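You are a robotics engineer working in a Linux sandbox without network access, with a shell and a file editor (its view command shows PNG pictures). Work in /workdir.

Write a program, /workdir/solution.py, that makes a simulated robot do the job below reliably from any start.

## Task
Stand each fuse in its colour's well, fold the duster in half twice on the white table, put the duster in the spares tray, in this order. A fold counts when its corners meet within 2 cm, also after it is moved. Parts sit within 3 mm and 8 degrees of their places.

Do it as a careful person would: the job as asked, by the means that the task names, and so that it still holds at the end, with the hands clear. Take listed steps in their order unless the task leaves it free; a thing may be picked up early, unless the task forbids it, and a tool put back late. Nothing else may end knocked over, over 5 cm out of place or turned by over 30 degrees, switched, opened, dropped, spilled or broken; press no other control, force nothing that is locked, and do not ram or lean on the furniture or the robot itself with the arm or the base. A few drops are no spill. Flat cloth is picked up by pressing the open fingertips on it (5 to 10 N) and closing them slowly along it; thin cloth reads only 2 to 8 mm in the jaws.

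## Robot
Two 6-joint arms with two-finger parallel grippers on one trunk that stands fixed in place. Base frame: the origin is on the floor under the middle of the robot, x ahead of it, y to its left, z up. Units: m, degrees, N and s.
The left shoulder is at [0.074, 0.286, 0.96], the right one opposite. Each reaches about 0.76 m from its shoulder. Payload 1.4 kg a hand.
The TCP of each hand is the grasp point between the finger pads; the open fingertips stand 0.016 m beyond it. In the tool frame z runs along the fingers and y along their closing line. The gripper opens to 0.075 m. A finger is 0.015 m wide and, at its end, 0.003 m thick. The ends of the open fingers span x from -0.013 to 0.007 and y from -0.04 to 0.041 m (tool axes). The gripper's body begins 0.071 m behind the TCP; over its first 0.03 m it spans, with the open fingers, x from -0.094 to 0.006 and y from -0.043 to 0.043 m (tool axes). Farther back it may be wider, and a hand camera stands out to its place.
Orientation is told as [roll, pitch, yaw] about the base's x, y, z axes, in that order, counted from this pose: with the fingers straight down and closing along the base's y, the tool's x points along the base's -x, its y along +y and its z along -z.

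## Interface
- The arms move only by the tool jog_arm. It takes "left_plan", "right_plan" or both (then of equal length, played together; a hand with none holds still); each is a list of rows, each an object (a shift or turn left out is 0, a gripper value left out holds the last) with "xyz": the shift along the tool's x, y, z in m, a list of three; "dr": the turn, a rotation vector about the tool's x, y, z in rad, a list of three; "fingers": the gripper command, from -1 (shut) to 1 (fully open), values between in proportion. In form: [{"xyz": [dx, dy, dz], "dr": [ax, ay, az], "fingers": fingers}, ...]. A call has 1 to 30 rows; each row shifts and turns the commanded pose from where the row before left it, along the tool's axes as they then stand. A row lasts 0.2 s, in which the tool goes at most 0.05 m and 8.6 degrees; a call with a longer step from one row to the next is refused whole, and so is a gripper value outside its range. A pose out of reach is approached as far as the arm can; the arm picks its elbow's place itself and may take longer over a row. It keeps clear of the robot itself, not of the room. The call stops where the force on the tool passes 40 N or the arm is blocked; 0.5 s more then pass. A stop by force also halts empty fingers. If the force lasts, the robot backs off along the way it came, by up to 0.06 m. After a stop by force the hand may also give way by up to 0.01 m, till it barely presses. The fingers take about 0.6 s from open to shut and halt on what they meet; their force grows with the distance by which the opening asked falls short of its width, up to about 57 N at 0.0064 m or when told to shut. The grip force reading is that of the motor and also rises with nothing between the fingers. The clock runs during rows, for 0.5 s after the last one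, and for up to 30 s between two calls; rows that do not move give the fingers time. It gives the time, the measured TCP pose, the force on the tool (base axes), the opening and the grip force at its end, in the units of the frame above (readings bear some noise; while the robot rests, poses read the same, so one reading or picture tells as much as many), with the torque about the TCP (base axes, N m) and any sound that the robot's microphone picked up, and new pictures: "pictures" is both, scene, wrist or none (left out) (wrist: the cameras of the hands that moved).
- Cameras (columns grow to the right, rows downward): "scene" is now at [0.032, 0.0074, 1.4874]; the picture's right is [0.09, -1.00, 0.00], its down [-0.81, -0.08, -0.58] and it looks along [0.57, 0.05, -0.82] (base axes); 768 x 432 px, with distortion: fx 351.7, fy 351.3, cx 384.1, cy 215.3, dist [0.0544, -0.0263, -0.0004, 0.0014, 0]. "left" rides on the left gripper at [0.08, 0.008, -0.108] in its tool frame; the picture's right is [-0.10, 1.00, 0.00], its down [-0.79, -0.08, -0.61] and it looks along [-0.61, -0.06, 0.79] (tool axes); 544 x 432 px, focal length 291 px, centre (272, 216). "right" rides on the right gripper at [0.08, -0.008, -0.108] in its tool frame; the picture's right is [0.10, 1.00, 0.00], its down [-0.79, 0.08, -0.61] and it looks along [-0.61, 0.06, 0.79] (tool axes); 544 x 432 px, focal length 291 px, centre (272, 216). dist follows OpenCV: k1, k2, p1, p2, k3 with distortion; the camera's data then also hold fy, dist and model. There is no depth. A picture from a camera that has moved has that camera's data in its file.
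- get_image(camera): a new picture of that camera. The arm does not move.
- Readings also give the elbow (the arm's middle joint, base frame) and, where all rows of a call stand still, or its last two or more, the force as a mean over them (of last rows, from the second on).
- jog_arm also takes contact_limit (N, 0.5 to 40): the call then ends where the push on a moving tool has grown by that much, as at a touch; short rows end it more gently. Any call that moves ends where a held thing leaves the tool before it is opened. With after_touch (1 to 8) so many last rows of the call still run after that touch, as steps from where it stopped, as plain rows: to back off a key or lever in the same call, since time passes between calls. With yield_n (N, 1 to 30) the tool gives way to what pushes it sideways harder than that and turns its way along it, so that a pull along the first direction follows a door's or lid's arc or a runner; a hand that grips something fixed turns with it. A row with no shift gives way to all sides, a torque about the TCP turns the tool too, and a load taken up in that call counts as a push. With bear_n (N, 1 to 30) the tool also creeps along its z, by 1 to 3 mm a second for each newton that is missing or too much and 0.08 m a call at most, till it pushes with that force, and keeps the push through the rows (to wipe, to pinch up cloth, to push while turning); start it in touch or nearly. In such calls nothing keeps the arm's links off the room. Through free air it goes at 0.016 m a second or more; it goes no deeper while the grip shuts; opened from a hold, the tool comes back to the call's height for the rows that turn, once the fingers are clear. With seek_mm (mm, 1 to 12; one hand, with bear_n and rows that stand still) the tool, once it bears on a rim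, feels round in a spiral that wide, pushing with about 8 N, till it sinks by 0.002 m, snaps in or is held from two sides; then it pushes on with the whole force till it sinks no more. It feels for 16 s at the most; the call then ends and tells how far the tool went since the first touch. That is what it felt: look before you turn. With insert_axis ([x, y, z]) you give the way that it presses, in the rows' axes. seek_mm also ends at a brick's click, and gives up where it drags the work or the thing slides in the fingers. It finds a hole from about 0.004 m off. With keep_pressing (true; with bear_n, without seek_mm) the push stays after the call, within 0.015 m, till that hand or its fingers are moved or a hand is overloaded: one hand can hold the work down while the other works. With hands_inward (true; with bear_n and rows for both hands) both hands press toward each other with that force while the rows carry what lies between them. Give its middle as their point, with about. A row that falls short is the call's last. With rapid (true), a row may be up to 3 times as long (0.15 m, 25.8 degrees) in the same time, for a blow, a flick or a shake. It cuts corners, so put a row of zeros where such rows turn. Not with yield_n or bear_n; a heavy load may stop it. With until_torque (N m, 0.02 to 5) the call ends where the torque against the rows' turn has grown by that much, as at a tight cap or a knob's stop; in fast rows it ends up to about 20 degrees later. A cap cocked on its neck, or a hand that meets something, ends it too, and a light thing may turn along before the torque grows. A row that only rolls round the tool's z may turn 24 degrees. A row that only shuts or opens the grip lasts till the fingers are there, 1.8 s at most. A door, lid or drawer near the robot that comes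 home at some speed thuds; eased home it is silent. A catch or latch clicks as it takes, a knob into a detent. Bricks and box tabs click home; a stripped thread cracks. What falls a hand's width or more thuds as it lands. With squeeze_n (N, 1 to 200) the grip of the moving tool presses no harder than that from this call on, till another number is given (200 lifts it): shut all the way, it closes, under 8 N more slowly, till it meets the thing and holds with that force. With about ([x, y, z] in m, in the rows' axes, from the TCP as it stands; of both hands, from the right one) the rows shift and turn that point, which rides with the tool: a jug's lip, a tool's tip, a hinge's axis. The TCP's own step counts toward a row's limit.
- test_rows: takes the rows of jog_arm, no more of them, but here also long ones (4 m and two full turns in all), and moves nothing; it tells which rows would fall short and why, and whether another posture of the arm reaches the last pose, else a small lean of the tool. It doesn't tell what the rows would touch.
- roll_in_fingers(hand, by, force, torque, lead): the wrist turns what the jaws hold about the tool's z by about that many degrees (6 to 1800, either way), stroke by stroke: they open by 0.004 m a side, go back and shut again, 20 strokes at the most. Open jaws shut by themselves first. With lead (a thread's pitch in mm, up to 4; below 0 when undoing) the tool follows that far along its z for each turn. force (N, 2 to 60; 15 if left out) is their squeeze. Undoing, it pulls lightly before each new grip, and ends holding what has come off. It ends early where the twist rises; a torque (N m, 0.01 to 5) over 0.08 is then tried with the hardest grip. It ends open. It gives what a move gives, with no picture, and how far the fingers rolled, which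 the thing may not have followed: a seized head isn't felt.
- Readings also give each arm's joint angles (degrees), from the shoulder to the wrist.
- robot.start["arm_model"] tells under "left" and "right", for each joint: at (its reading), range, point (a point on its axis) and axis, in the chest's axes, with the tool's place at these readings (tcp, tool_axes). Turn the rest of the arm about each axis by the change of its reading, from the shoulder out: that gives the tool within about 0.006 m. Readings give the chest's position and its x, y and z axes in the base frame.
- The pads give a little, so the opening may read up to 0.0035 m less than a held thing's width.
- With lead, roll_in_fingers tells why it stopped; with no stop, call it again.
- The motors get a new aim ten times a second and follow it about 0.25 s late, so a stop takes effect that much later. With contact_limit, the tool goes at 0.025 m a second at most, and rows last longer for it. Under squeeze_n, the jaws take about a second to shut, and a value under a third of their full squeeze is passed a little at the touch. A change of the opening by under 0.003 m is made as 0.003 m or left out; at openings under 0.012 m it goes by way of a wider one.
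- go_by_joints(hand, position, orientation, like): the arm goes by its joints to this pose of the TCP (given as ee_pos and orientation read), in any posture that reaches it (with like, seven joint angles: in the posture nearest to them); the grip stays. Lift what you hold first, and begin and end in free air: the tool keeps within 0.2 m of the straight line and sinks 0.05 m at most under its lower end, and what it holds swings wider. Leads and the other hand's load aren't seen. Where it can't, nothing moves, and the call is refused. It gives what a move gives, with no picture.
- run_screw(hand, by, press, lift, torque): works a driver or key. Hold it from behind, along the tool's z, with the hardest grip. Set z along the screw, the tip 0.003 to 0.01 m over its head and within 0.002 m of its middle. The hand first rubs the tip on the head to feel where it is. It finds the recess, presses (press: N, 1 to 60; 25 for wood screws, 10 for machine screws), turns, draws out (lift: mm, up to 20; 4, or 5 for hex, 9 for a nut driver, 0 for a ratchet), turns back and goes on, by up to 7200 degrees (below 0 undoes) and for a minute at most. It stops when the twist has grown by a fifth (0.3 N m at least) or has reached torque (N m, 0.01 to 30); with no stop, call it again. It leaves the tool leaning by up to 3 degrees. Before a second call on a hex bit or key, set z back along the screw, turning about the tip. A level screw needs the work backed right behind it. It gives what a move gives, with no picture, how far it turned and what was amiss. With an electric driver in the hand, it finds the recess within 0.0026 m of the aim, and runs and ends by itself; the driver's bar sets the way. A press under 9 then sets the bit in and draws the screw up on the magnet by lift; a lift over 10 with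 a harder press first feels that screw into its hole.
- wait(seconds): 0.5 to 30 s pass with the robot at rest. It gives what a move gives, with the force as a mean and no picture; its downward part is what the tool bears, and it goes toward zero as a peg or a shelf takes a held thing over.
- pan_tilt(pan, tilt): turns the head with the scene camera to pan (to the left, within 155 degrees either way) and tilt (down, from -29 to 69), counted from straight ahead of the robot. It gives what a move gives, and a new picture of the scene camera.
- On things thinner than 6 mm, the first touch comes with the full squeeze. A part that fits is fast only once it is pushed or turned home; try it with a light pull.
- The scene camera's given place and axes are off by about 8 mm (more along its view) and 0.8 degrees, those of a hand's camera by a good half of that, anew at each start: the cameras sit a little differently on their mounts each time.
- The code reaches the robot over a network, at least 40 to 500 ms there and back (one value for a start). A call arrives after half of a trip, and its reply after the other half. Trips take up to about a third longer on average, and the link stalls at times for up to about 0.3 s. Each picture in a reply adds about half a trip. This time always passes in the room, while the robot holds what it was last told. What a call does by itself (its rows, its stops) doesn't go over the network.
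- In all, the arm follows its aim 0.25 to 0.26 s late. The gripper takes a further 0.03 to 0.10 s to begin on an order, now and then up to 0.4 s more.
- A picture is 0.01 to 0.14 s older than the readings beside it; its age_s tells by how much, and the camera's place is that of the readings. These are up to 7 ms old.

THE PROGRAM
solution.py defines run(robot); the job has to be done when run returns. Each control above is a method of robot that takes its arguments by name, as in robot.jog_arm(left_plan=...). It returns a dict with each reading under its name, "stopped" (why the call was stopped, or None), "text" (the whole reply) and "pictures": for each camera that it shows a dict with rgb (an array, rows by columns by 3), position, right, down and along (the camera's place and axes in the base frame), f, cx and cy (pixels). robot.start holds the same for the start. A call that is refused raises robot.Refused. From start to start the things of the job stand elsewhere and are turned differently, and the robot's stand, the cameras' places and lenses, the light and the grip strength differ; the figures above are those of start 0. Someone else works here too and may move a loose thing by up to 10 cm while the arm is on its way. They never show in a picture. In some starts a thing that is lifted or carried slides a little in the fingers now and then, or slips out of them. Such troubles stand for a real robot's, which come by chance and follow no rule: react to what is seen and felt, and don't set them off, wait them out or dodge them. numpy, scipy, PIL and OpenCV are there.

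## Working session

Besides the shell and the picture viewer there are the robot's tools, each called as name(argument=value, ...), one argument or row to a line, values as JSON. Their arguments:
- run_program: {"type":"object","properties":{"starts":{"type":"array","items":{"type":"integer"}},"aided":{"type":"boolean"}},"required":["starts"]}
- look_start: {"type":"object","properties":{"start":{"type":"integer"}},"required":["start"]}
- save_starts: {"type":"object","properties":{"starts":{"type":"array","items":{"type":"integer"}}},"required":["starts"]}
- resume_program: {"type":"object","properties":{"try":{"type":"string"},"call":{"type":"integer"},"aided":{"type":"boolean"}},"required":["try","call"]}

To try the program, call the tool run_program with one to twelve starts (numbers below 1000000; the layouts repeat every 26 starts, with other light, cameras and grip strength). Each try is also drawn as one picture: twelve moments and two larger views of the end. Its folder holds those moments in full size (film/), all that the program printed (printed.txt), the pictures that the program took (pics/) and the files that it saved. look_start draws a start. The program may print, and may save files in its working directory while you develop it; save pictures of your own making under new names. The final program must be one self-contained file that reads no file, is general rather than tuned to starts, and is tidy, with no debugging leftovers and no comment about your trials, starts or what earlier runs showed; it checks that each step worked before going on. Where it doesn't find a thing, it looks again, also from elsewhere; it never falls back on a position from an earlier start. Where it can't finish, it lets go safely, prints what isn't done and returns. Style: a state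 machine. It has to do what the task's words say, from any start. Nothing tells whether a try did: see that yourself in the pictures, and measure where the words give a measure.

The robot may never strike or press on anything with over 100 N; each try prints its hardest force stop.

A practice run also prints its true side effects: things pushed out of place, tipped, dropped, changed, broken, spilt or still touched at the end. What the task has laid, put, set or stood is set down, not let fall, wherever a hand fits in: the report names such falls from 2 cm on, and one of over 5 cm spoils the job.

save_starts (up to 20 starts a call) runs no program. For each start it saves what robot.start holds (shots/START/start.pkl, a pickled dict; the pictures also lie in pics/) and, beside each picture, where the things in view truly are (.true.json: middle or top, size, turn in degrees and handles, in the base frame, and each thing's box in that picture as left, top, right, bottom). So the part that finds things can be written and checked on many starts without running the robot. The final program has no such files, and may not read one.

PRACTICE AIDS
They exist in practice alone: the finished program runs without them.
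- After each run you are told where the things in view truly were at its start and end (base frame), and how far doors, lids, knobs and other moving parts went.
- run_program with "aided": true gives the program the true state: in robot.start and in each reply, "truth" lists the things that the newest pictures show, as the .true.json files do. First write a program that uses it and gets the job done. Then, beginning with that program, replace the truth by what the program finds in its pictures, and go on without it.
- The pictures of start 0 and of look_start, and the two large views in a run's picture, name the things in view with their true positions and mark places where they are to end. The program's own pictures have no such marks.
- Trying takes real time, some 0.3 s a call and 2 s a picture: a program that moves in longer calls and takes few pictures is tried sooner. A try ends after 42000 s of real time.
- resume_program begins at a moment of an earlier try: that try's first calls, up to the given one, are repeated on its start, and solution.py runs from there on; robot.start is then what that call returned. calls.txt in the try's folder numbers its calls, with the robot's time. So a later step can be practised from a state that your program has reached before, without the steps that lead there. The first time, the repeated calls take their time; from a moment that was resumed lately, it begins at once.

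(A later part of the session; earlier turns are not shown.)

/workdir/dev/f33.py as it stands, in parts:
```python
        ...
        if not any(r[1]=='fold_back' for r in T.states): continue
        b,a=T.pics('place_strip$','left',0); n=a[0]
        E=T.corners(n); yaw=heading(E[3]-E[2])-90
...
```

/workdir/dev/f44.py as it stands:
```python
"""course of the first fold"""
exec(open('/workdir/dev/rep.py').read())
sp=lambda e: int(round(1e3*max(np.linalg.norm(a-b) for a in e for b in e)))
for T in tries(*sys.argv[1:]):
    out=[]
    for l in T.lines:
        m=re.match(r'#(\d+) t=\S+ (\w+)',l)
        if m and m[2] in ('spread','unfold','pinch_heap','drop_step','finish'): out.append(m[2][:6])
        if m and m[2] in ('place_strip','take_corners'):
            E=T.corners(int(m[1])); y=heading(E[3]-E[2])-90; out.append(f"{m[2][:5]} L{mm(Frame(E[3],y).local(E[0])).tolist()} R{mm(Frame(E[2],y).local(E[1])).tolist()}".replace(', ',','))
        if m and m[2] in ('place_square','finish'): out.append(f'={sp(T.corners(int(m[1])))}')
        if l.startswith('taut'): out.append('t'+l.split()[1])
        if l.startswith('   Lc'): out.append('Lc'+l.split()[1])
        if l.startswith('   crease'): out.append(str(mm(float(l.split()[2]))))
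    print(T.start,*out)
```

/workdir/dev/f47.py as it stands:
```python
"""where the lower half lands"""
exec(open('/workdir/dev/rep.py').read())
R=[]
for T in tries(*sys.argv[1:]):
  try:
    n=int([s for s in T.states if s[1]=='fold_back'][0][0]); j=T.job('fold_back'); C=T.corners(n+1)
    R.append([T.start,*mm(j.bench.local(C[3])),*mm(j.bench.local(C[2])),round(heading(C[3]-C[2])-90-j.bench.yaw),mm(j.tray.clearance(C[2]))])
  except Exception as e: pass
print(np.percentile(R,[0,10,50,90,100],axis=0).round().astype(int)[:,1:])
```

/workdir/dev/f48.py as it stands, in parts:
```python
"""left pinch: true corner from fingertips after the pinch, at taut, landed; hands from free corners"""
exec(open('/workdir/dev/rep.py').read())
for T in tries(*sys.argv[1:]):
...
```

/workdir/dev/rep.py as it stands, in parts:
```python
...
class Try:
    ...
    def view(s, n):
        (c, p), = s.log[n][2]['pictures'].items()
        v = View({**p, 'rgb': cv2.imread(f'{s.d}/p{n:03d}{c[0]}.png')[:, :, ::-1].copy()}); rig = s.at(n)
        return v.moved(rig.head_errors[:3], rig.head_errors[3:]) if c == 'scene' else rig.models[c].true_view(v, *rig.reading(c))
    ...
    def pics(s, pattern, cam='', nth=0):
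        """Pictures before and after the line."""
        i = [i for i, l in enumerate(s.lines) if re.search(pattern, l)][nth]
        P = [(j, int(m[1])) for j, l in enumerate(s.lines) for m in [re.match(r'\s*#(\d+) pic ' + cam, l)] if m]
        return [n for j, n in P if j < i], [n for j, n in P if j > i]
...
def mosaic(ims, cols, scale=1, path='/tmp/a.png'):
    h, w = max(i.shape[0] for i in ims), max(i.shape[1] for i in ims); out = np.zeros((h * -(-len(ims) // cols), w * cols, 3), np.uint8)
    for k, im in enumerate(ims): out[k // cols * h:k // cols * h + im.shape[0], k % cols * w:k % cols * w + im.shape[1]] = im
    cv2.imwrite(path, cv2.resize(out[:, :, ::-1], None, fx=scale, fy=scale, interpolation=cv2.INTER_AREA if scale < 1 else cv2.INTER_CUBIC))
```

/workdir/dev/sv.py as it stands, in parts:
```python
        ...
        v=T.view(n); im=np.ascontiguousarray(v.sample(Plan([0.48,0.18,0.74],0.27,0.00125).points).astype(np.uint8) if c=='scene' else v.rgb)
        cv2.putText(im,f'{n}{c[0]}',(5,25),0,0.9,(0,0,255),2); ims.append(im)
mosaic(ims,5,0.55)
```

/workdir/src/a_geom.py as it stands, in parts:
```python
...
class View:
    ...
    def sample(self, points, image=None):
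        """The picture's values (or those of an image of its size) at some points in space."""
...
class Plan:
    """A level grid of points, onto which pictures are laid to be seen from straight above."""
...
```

run_program(
  starts=[1600,1601,1602,1603,1604,1605,1606,1607,1608,1609,1610,1611],
  aided=true,
)

```text
start 1600: the program ran to its end; ended at 400 s after 203 calls; force stops 0; side effects: none; picture: runs/137_start1600/film.png
truly, at the start (base frame, m): green spare fuse middle [0.334, -0.312, 0.769], turned -83.0 degrees; red spare fuse middle [0.346, -0.11, 0.769], turned -68.0 degrees; blue spare fuse middle [0.347, -0.473, 0.769], turned -62.0 degrees; yellow spare fuse middle [0.302, -0.183, 0.769], turned -58.0 degrees; white spare fuse middle [0.328, -0.248, 0.769], turned -64.0 degrees; duster middle [0.449, 0.201, 0.762], its own corners [[0.383, 0.283, 0.741], [0.373, 0.154, 0.768], [0.437, 0.098, 0.741], [0.548, 0.327, 0.741]], 29% lying open; white table top [0.521, -0.001, 0.74], turned -79.0 degrees; spares tray top [0.574, -0.296, 0.744], turned -79.0 degrees; spares tray middle [0.543, -0.302, 0.755], turned -79.0 degrees
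truly, at the end (base frame, m): green spare fuse middle [0.334, -0.312, 0.769], turned -83.0 degrees; red spare fuse middle [0.346, -0.11, 0.769], turned -68.0 degrees; blue spare fuse middle [0.347, -0.473, 0.769], turned -62.0 degrees; yellow spare fuse middle [0.302, -0.183, 0.769], turned -58.0 degrees; white spare fuse middle [0.328, -0.248, 0.769], turned -64.0 degrees; duster middle [0.569, -0.306, 0.749], its own corners [[0.489, -0.217, 0.746], [0.474, -0.222, 0.745], [0.473, -0.226, 0.751], [0.487, -0.22, 0.745]], 26% lying open; white table top [0.521, -0.001, 0.74], turned -79.0 degrees; spares tray top [0.574, -0.296, 0.744], turned -79.0 degrees; spares tray middle [0.543, -0.302, 0.755], turned -79.0 degrees
Not done: stand the fuses in their wells

start 1601: the program ran to its end; ended at 333 s after 196 calls; force stops 0; side effects: none; picture: runs/137_start1601/film.png
truly, at the start (base frame, m): green spare fuse middle [0.32, -0.288, 0.769], turned -56.0 degrees; red spare fuse middle [0.3, -0.082, 0.769], turned -102.0 degrees; blue spare fuse middle [0.361, -0.422, 0.769], turned -104.0 degrees; yellow spare fuse middle [0.318, -0.231, 0.769], turned -62.0 degrees; white spare fuse middle [0.347, -0.366, 0.769], turned -88.0 degrees; duster middle [0.415, 0.23, 0.762], its own corners [[0.344, 0.307, 0.741], [0.344, 0.177, 0.768], [0.411, 0.127, 0.741], [0.504, 0.363, 0.741]], 29% lying open; white table top [0.503, 0.034, 0.74], turned -75.0 degrees; spares tray top [0.578, -0.256, 0.744], turned -75.0 degrees; spares tray middle [0.548, -0.264, 0.755], turned -75.0 degrees
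truly, at the end (base frame, m): green spare fuse middle [0.32, -0.288, 0.769], turned -56.0 degrees; red spare fuse middle [0.3, -0.082, 0.769], turned -102.0 degrees; blue spare fuse middle [0.361, -0.422, 0.769], turned -104.0 degrees; yellow spare fuse middle [0.318, -0.231, 0.769], turned -62.0 degrees; white spare fuse middle [0.347, -0.366, 0.769], turned -88.0 degrees; duster middle [0.569, -0.256, 0.75], its own corners [[0.498, -0.156, 0.747], [0.502, -0.15, 0.747], [0.5, -0.154, 0.755], [0.498, -0.158, 0.745]], 25% lying open; white table top [0.503, 0.034, 0.74], turned -75.0 degrees; spares tray top [0.578, -0.256, 0.744], turned -75.0 degrees; spares tray middle [0.548, -0.264, 0.755], turned -75.0 degrees
Not done: stand the fuses in their wells

start 1602: the program ran to its end; ended at 403 s after 227 calls; force stops 0; side effects: none; picture: runs/137_start1602/film.png
truly, at the start (base frame, m): green spare fuse middle [0.306, -0.284, 0.769], turned -70.0 degrees; red spare fuse middle [0.279, -0.124, 0.769], turned -102.0 degrees; blue spare fuse middle [0.499, -0.452, 0.769], turned -71.0 degrees; yellow spare fuse middle [0.332, -0.216, 0.769], turned -81.0 degrees; white spare fuse middle [0.342, -0.345, 0.769], turned -86.0 degrees; duster middle [0.42, 0.24, 0.762], its own corners [[0.349, 0.317, 0.741], [0.347, 0.187, 0.768], [0.414, 0.136, 0.741], [0.51, 0.371, 0.741]], 29% lying open; white table top [0.505, 0.043, 0.74], turned -75.0 degrees; spares tray top [0.576, -0.249, 0.744], turned -75.0 degrees; spares tray middle [0.546, -0.257, 0.755], turned -75.0 degrees
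truly, at the end (base frame, m): green spare fuse middle [0.306, -0.284, 0.769], turned -70.0 degrees; red spare fuse middle [0.279, -0.124, 0.769], turned -102.0 degrees; blue spare fuse middle [0.499, -0.452, 0.769], turned -71.0 degrees; yellow spare fuse middle [0.332, -0.216, 0.769], turned -81.0 degrees; white spare fuse middle [0.342, -0.345, 0.769], turned -86.0 degrees; duster middle [0.574, -0.265, 0.75], its own corners [[0.477, -0.182, 0.747], [0.484, -0.194, 0.748], [0.483, -0.192, 0.75], [0.477, -0.183, 0.745]], 25% lying open; white table top [0.505, 0.043, 0.74], turned -75.0 degrees; spares tray top [0.576, -0.249, 0.744], turned -75.0 degrees; spares tray middle [0.546, -0.257, 0.755], turned -75.0 degrees
Not done: stand the fuses in their wells

start 1603: the program ran to its end; ended at 485 s after 304 calls; force stops 0; side effects: none; picture: runs/137_start1603/film.png
truly, at the start (base frame, m): green spare fuse middle [0.344, -0.306, 0.769], turned -85.0 degrees; red spare fuse middle [0.368, -0.11, 0.769], turned -98.0 degrees; blue spare fuse middle [0.382, -0.433, 0.769], turned -71.0 degrees; yellow spare fuse middle [0.324, -0.259, 0.769], turned -60.0 degrees; white spare fuse middle [0.365, -0.375, 0.769], turned -80.0 degrees; duster middle [0.441, 0.207, 0.762], its own corners [[0.371, 0.285, 0.741], [0.369, 0.155, 0.768], [0.436, 0.104, 0.741], [0.532, 0.338, 0.741]], 29% lying open; white table top [0.526, 0.01, 0.74], turned -76.0 degrees; spares tray top [0.597, -0.282, 0.744], turned -76.0 degrees; spares tray middle [0.567, -0.29, 0.755], turned -76.0 degrees
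truly, at the end (base frame, m): green spare fuse middle [0.344, -0.306, 0.769], turned -85.0 degrees; red spare fuse middle [0.368, -0.11, 0.769], turned -98.0 degrees; blue spare fuse middle [0.382, -0.433, 0.769], turned -71.0 degrees; yellow spare fuse middle [0.324, -0.259, 0.769], turned -60.0 degrees; white spare fuse middle [0.365, -0.375, 0.769], turned -80.0 degrees; duster middle [0.597, -0.302, 0.751], its own corners [[0.513, -0.22, 0.746], [0.535, -0.19, 0.745], [0.536, -0.208, 0.751], [0.519, -0.215, 0.745]], 25% lying open; white table top [0.526, 0.01, 0.74], turned -76.0 degrees; spares tray top [0.597, -0.282, 0.744], turned -76.0 degrees; spares tray middle [0.567, -0.29, 0.755], turned -76.0 degrees
Not done: stand the fuses in their wells

start 1604: the program ran to its end; ended at 349 s after 201 calls; force stops 0; side effects: none; picture: runs/137_start1604/film.png
truly, at the start (base frame, m): green spare fuse middle [0.299, -0.283, 0.769], turned -80.0 degrees; red spare fuse middle [0.252, -0.119, 0.769], turned -88.0 degrees; blue spare fuse middle [0.326, -0.393, 0.769], turned -78.0 degrees; yellow spare fuse middle [0.278, -0.201, 0.769], turned -99.0 degrees; white spare fuse middle [0.311, -0.342, 0.769], turned -83.0 degrees; duster middle [0.422, 0.238, 0.762], its own corners [[0.356, 0.319, 0.741], [0.347, 0.189, 0.768], [0.411, 0.135, 0.741], [0.52, 0.364, 0.741]], 29% lying open; white table top [0.496, 0.036, 0.74], turned -79.0 degrees; spares tray top [0.551, -0.259, 0.744], turned -79.0 degrees; spares tray middle [0.521, -0.265, 0.755], turned -79.0 degrees
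truly, at the end (base frame, m): green spare fuse middle [0.299, -0.283, 0.769], turned -80.0 degrees; red spare fuse middle [0.252, -0.119, 0.769], turned -88.0 degrees; blue spare fuse middle [0.326, -0.393, 0.769], turned -78.0 degrees; yellow spare fuse middle [0.278, -0.201, 0.769], turned -99.0 degrees; white spare fuse middle [0.311, -0.342, 0.769], turned -83.0 degrees; duster middle [0.547, -0.262, 0.748], its own corners [[0.447, -0.186, 0.747], [0.46, -0.183, 0.748], [0.448, -0.187, 0.753], [0.45, -0.187, 0.745]], 26% lying open; white table top [0.496, 0.036, 0.74], turned -79.0 degrees; spares tray top [0.551, -0.259, 0.744], turned -79.0 degrees; spares tray middle [0.521, -0.265, 0.755], turned -79.0 degrees
Not done: stand the fuses in their wells

start 1605: the program ran to its end; ended at 363 s after 201 calls; force stops 0; side effects: none; picture: runs/137_start1605/film.png
truly, at the start (base frame, m): green spare fuse middle [0.291, -0.306, 0.769], turned -87.0 degrees; red spare fuse middle [0.353, -0.138, 0.769], turned -96.0 degrees; blue spare fuse middle [0.422, -0.507, 0.769], turned -84.0 degrees; yellow spare fuse middle [0.283, -0.181, 0.769], turned -100.0 degrees; white spare fuse middle [0.318, -0.396, 0.769], turned -75.0 degrees; duster middle [0.466, 0.178, 0.762], its own corners [[0.407, 0.265, 0.741], [0.388, 0.136, 0.768], [0.448, 0.077, 0.741], [0.573, 0.297, 0.741]], 29% lying open; white table top [0.525, -0.028, 0.74], turned -83.0 degrees; spares tray top [0.558, -0.326, 0.744], turned -83.0 degrees; spares tray middle [0.527, -0.33, 0.755], turned -83.0 degrees
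truly, at the end (base frame, m): green spare fuse middle [0.291, -0.306, 0.769], turned -87.0 degrees; red spare fuse middle [0.353, -0.138, 0.769], turned -96.0 degrees; blue spare fuse middle [0.422, -0.507, 0.769], turned -84.0 degrees; yellow spare fuse middle [0.283, -0.181, 0.769], turned -100.0 degrees; white spare fuse middle [0.318, -0.396, 0.769], turned -75.0 degrees; duster middle [0.552, -0.331, 0.749], its own corners [[0.481, -0.231, 0.746], [0.482, -0.229, 0.747], [0.481, -0.234, 0.754], [0.478, -0.233, 0.745]], 26% lying open; white table top [0.525, -0.028, 0.74], turned -83.0 degrees; spares tray top [0.558, -0.326, 0.744], turned -83.0 degrees; spares tray middle [0.527, -0.33, 0.755], turned -83.0 degrees
Not done: stand the fuses in their wells

start 1606: the program ran to its end; ended at 362 s after 199 calls; force stops 0; side effects: none; picture: runs/137_start1606/film.png
truly, at the start (base frame, m): green spare fuse middle [0.308, -0.295, 0.769], turned -72.0 degrees; red spare fuse middle [0.418, -0.094, 0.769], turned -107.0 degrees; blue spare fuse middle [0.345, -0.399, 0.769], turned -73.0 degrees; yellow spare fuse middle [0.317, -0.187, 0.769], turned -72.0 degrees; white spare fuse middle [0.325, -0.34, 0.769], turned -91.0 degrees; duster middle [0.437, 0.219, 0.762], its own corners [[0.37, 0.3, 0.741], [0.363, 0.17, 0.768], [0.428, 0.116, 0.741], [0.533, 0.347, 0.741]], 29% lying open; white table top [0.515, 0.019, 0.74], turned -78.0 degrees; spares tray top [0.575, -0.275, 0.744], turned -78.0 degrees; spares tray middle [0.545, -0.281, 0.755], turned -78.0 degrees
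truly, at the end (base frame, m): green spare fuse middle [0.308, -0.295, 0.769], turned -72.0 degrees; red spare fuse middle [0.418, -0.094, 0.769], turned -107.0 degrees; blue spare fuse middle [0.345, -0.399, 0.769], turned -73.0 degrees; yellow spare fuse middle [0.317, -0.187, 0.769], turned -72.0 degrees; white spare fuse middle [0.325, -0.34, 0.769], turned -91.0 degrees; duster middle [0.571, -0.288, 0.75], its own corners [[0.484, -0.207, 0.747], [0.479, -0.201, 0.748], [0.481, -0.202, 0.75], [0.484, -0.207, 0.745]], 25% lying open; white table top [0.515, 0.019, 0.74], turned -78.0 degrees; spares tray top [0.575, -0.275, 0.744], turned -78.0 degrees; spares tray middle [0.545, -0.281, 0.755], turned -78.0 degrees
Not done: stand the fuses in their wells

start 1607: the program ran to its end; ended at 462 s after 239 calls; force stops 0; side effects: none; picture: runs/137_start1607/film.png
truly, at the start (base frame, m): green spare fuse middle [0.276, -0.317, 0.769], turned -78.0 degrees; red spare fuse middle [0.289, -0.129, 0.769], turned -100.0 degrees; blue spare fuse middle [0.366, -0.522, 0.769], turned -104.0 degrees; yellow spare fuse middle [0.236, -0.159, 0.769], turned -85.0 degrees; white spare fuse middle [0.256, -0.412, 0.769], turned -71.0 degrees; duster middle [0.447, 0.17, 0.762], its own corners [[0.39, 0.258, 0.741], [0.367, 0.13, 0.768], [0.424, 0.069, 0.741], [0.558, 0.284, 0.741]], 29% lying open; white table top [0.497, -0.039, 0.74], turned -85.0 degrees; spares tray top [0.519, -0.338, 0.744], turned -85.0 degrees; spares tray middle [0.488, -0.341, 0.755], turned -85.0 degrees
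truly, at the end (base frame, m): green spare fuse middle [0.276, -0.317, 0.769], turned -78.0 degrees; red spare fuse middle [0.289, -0.129, 0.769], turned -100.0 degrees; blue spare fuse middle [0.366, -0.522, 0.769], turned -104.0 degrees; yellow spare fuse middle [0.236, -0.159, 0.769], turned -85.0 degrees; white spare fuse middle [0.256, -0.412, 0.769], turned -71.0 degrees; duster middle [0.513, -0.343, 0.749], its own corners [[0.416, -0.266, 0.747], [0.417, -0.268, 0.748], [0.416, -0.27, 0.756], [0.418, -0.268, 0.745]], 26% lying open; white table top [0.497, -0.039, 0.74], turned -85.0 degrees; spares tray top [0.519, -0.338, 0.744], turned -85.0 degrees; spares tray middle [0.488, -0.341, 0.755], turned -85.0 degrees
Not done: stand the fuses in their wells

start 1608: the program ran to its end; ended at 366 s after 204 calls; force stops 0; side effects: none; picture: runs/137_start1608/film.png
truly, at the start (base frame, m): green spare fuse middle [0.356, -0.258, 0.769], turned -73.0 degrees; red spare fuse middle [0.36, -0.096, 0.769], turned -88.0 degrees; blue spare fuse middle [0.412, -0.395, 0.769], turned -78.0 degrees; yellow spare fuse middle [0.344, -0.151, 0.769], turned -85.0 degrees; white spare fuse middle [0.382, -0.335, 0.769], turned -79.0 degrees; duster middle [0.438, 0.271, 0.762], its own corners [[0.364, 0.345, 0.741], [0.368, 0.215, 0.768], [0.437, 0.167, 0.741], [0.523, 0.406, 0.741]], 29% lying open; white table top [0.531, 0.077, 0.74], turned -73.0 degrees; spares tray top [0.614, -0.211, 0.744], turned -73.0 degrees; spares tray middle [0.584, -0.22, 0.755], turned -73.0 degrees
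truly, at the end (base frame, m): green spare fuse middle [0.356, -0.258, 0.769], turned -73.0 degrees; red spare fuse middle [0.36, -0.096, 0.769], turned -88.0 degrees; blue spare fuse middle [0.412, -0.395, 0.769], turned -78.0 degrees; yellow spare fuse middle [0.344, -0.151, 0.769], turned -85.0 degrees; white spare fuse middle [0.382, -0.335, 0.769], turned -79.0 degrees; duster middle [0.608, -0.226, 0.75], its own corners [[0.515, -0.151, 0.747], [0.517, -0.141, 0.746], [0.511, -0.146, 0.752], [0.514, -0.151, 0.745]], 25% lying open; white table top [0.531, 0.077, 0.74], turned -73.0 degrees; spares tray top [0.614, -0.211, 0.744], turned -73.0 degrees; spares tray middle [0.584, -0.22, 0.755], turned -73.0 degrees
Not done: stand the fuses in their wells

start 1609: the program ran to its end; ended at 493 s after 241 calls; force stops 0; side effects: none; picture: runs/137_start1609/film.png
truly, at the start (base frame, m): green spare fuse middle [0.413, -0.256, 0.769], turned -87.0 degrees; red spare fuse middle [0.463, -0.034, 0.769], turned -60.0 degrees; blue spare fuse middle [0.441, -0.379, 0.769], turned -74.0 degrees; yellow spare fuse middle [0.423, -0.125, 0.769], turned -63.0 degrees; white spare fuse middle [0.44, -0.297, 0.769], turned -100.0 degrees; duster middle [0.571, 0.246, 0.762], its own corners [[0.508, 0.33, 0.741], [0.493, 0.201, 0.768], [0.555, 0.144, 0.741], [0.674, 0.368, 0.741]], 29% lying open; white table top [0.636, 0.041, 0.74], turned -81.0 degrees; spares tray top [0.677, -0.256, 0.744], turned -81.0 degrees; spares tray middle [0.647, -0.26, 0.755], turned -81.0 degrees
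truly, at the end (base frame, m): green spare fuse middle [0.413, -0.256, 0.769], turned -87.0 degrees; red spare fuse middle [0.463, -0.034, 0.769], turned -60.0 degrees; blue spare fuse middle [0.441, -0.379, 0.769], turned -74.0 degrees; yellow spare fuse middle [0.423, -0.125, 0.769], turned -63.0 degrees; white spare fuse middle [0.44, -0.297, 0.769], turned -100.0 degrees; duster middle [0.677, -0.27, 0.749], its own corners [[0.595, -0.183, 0.747], [0.597, -0.177, 0.746], [0.596, -0.179, 0.756], [0.594, -0.181, 0.745]], 26% lying open; white table top [0.636, 0.041, 0.74], turned -81.0 degrees; spares tray top [0.677, -0.256, 0.744], turned -81.0 degrees; spares tray middle [0.647, -0.26, 0.755], turned -81.0 degrees
Not done: stand the fuses in their wells

start 1610: the program ran to its end; ended at 350 s after 201 calls; force stops 0; side effects: none; picture: runs/137_start1610/film.png
truly, at the start (base frame, m): green spare fuse middle [0.336, -0.287, 0.769], turned -56.0 degrees; red spare fuse middle [0.423, -0.072, 0.769], turned -63.0 degrees; blue spare fuse middle [0.425, -0.457, 0.769], turned -111.0 degrees; yellow spare fuse middle [0.32, -0.238, 0.769], turned -75.0 degrees; white spare fuse middle [0.369, -0.385, 0.769], turned -67.0 degrees; duster middle [0.444, 0.236, 0.762], its own corners [[0.374, 0.314, 0.741], [0.372, 0.184, 0.768], [0.439, 0.132, 0.741], [0.535, 0.367, 0.741]], 29% lying open; white table top [0.529, 0.039, 0.74], turned -76.0 degrees; spares tray top [0.6, -0.253, 0.744], turned -76.0 degrees; spares tray middle [0.57, -0.261, 0.755], turned -76.0 degrees
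truly, at the end (base frame, m): green spare fuse middle [0.336, -0.287, 0.769], turned -56.0 degrees; red spare fuse middle [0.423, -0.072, 0.769], turned -63.0 degrees; blue spare fuse middle [0.425, -0.457, 0.769], turned -111.0 degrees; yellow spare fuse middle [0.32, -0.238, 0.769], turned -75.0 degrees; white spare fuse middle [0.369, -0.385, 0.769], turned -67.0 degrees; duster middle [0.597, -0.268, 0.75], its own corners [[0.504, -0.194, 0.747], [0.508, -0.182, 0.746], [0.507, -0.184, 0.748], [0.504, -0.193, 0.745]], 24% lying open; white table top [0.529, 0.039, 0.74], turned -76.0 degrees; spares tray top [0.6, -0.253, 0.744], turned -76.0 degrees; spares tray middle [0.57, -0.261, 0.755], turned -76.0 degrees
Not done: stand the fuses in their wells

start 1611: the program ran to its end; ended at 374 s after 198 calls; force stops 0; side effects: none; picture: runs/137_start1611/film.png
truly, at the start (base frame, m): green spare fuse middle [0.304, -0.293, 0.769], turned -62.0 degrees; red spare fuse middle [0.294, -0.14, 0.769], turned -75.0 degrees; blue spare fuse middle [0.301, -0.429, 0.769], turned -63.0 degrees; yellow spare fuse middle [0.299, -0.229, 0.769], turned -84.0 degrees; white spare fuse middle [0.286, -0.374, 0.769], turned -77.0 degrees; duster middle [0.443, 0.202, 0.762], its own corners [[0.381, 0.286, 0.741], [0.365, 0.157, 0.768], [0.426, 0.099, 0.741], [0.547, 0.323, 0.741]], 29% lying open; white table top [0.506, -0.004, 0.74], turned -82.0 degrees; spares tray top [0.547, -0.301, 0.744], turned -82.0 degrees; spares tray middle [0.516, -0.305, 0.755], turned -82.0 degrees
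truly, at the end (base frame, m): green spare fuse middle [0.304, -0.293, 0.769], turned -62.0 degrees; red spare fuse middle [0.294, -0.14, 0.769], turned -75.0 degrees; blue spare fuse middle [0.301, -0.429, 0.769], turned -63.0 degrees; yellow spare fuse middle [0.299, -0.229, 0.769], turned -84.0 degrees; white spare fuse middle [0.286, -0.374, 0.769], turned -77.0 degrees; duster middle [0.543, -0.313, 0.75], its own corners [[0.453, -0.232, 0.746], [0.455, -0.223, 0.746], [0.454, -0.225, 0.75], [0.452, -0.235, 0.745]], 26% lying open; white table top [0.506, -0.004, 0.74], turned -82.0 degrees; spares tray top [0.547, -0.301, 0.744], turned -82.0 degrees; spares tray middle [0.516, -0.305, 0.755], turned -82.0 degrees
Not done: stand the fuses in their wells
```

```bash
cd /workdir; R=$(ls runs | tail -1 | cut -c1-3); python dev/f44.py $R; python dev/f47.py $R
```

```text
1600 pinch_ spread t350 Lc212 164 185 place L[6,5] R[1,12] take_ L[4,6] R[0,10] =19 finish =19
1601 pinch_ spread t355 Lc228 175 189 place L[-3,8] R[9,1] take_ L[-3,6] R[8,7] =14 finish =11
1602 pinch_ spread t346 Lc204 188 194 t346 Lc221 187 191 t347 Lc229 181 191 place L[4,-5] R[13,4] take_ L[1,-1] R[10,8] =15 finish =14
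1603 pinch_ spread t343 Lc221 172 179 t345 Lc237 171 179 t344 Lc240 172 180 t343 Lc244 182 186 place L[-12,-4] R[3,5] take_ L[-12,-5] R[4,4] drop_s place L[-11,-6] R[-1,-1] take_ L[-11,-6] R[-2,2] =33 finish =37
1604 pinch_ spread t355 Lc203 171 190 place L[-5,0] R[13,1] take_ L[-6,-2] R[16,8] =21 finish =14
1605 pinch_ spread t352 Lc239 174 189 place L[1,2] R[10,1] take_ L[3,1] R[5,4] =13 finish =10
1606 pinch_ spread t344 Lc226 167 190 place L[-1,3] R[8,3] take_ L[-2,1] R[5,6] =11 finish =8
1607 pinch_ spread t340 Lc205 181 185 t340 Lc222 188 189 t340 Lc222 185 188 t341 Lc225 188 189 place L[-4,3] R[4,8] take_ L[-4,0] R[3,8] =11 finish =11
1608 pinch_ spread t357 Lc228 172 189 place L[0,-1] R[12,-2] take_ L[-2,-3] R[16,3] =15 finish =10
1609 pinch_ spread t345 Lc200 156 170 t346 Lc207 160 173 t347 Lc215 166 177 t347 Lc210 170 187 place L[3,-1] R[-1,9] take_ L[1,-1] R[4,8] =13 finish =11
1610 pinch_ spread t345 Lc207 174 188 place L[1,-1] R[11,1] take_ L[-2,-2] R[8,4] =16 finish =13
1611 pinch_ spread t335 Lc191 174 189 place L[1,1] R[3,7] take_ L[-1,1] R[4,7] =11 finish =12
[[   6  148   -3 -216   -6  135]
 [  28  158   24 -207   -3  136]
 [  44  166   60 -196    0  170]
 [  65  195   63 -170    4  212]
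 [  77  202   70 -166    4  221]]
```

```bash
cd /workdir && sed -n '/ place_strip/,$p' runs/137_start1603/trace.txt | grep -E "^#[0-9]+ t=|closed|corner|end |stack|landed|survey " | head -34 | cut -c1-165; python - <<'E'
exec(open('/workdir/dev/rep.py').read())
T=Try(137,1603); a=T.pics(' place_strip$'); ims=[]
for n in [a[0][-1]]+a[1][:14]:
    c=list(T.log[n][2]['pictures'])[0]; v=T.view(n); im=np.ascontiguousarray(v.sample(Plan([0.44,0.22,0.74],0.27,0.00125).points).astype(np.uint8) if c=='scene' else v.rgb)
    cv2.putText(im,f'{n}{c[0]}',(5,25),0,0.9,(0,0,255),2); ims.append(im)
mosaic(ims,5,0.55)
E
```

```text
#132 t=220 place_strip
  corner left ([313.2 331.1 740.1], [-9 4 0], 3, 0.8884)
  corner right ([276.4 -37 738.9], [-5 -6 0], -3, 0.8284)
#153 t=255 raise_end
  corner left ([550.1 125.6 744.1], [-9 -1 0], 0, 0.9194)
  corner right ([377.6 80.1 740.9], [-7 0 0], 0, 0.863)
   closed {left: (4.9, 10, [-1 -11 -0])}
#165 t=276 take_corners
  corner right ([425.7 80.4 740.9], [34 -6 0], 12, 0.2585)
   end [0.4231 0.084 0.7369] seen-true [-10 -8 -2] 0.045
   closed {right: (2.2, 0)}  rel tips [[-9 -15 11] [-24 3 -2]]
#183 t=292 drop_step
#186 t=296 survey_duster
survey [0.3974 0.0643 0.7361] 16.76 size 0.1896 0.3693 1.003
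#189 t=305 place_strip
  corner left ([284.3 419.5 735.2], [-9 5 0], 0, 0.851)
  corner right ([403.8 62.8 738.9], [2 -8 0], 0, 0.5164)
#209 t=338 raise_end
  corner left ([567.3 145 739.2], [8 18 0], 3, 0.7249)
  corner right ([390 84.7 740.9], [5 5 0], 0, 0.7704)
   closed {left: (3, 12, [2 -13 1])}
#219 t=357 take_corners
  corner right None
   end [0.4152 0.0832 0.7369] seen-true [-12 19 -29] 0.024
   closed {right: (3, 0)}  rel tips [[8 -25 5] [9 -23 2]]
#237 t=375 fold_over
   stack [0.3493 0.0997 0.7391] 23.39 (0.05258, -0.2583) rel tips [[18 5 39] [20 2 38]]
   landed rel tips [[1 39 13] [4 43 14]]
#256 t=402 smooth_corner
#267 t=423 survey_duster
survey [0.4114 -0.0706 0.7361] 20.38 size 0.1899 0.1929 0.9704
#269 t=427 place_square
#274 t=438 take_square
  corner right [397 -17.5 742.9] [-13 -1 0] 0 0.8378
```

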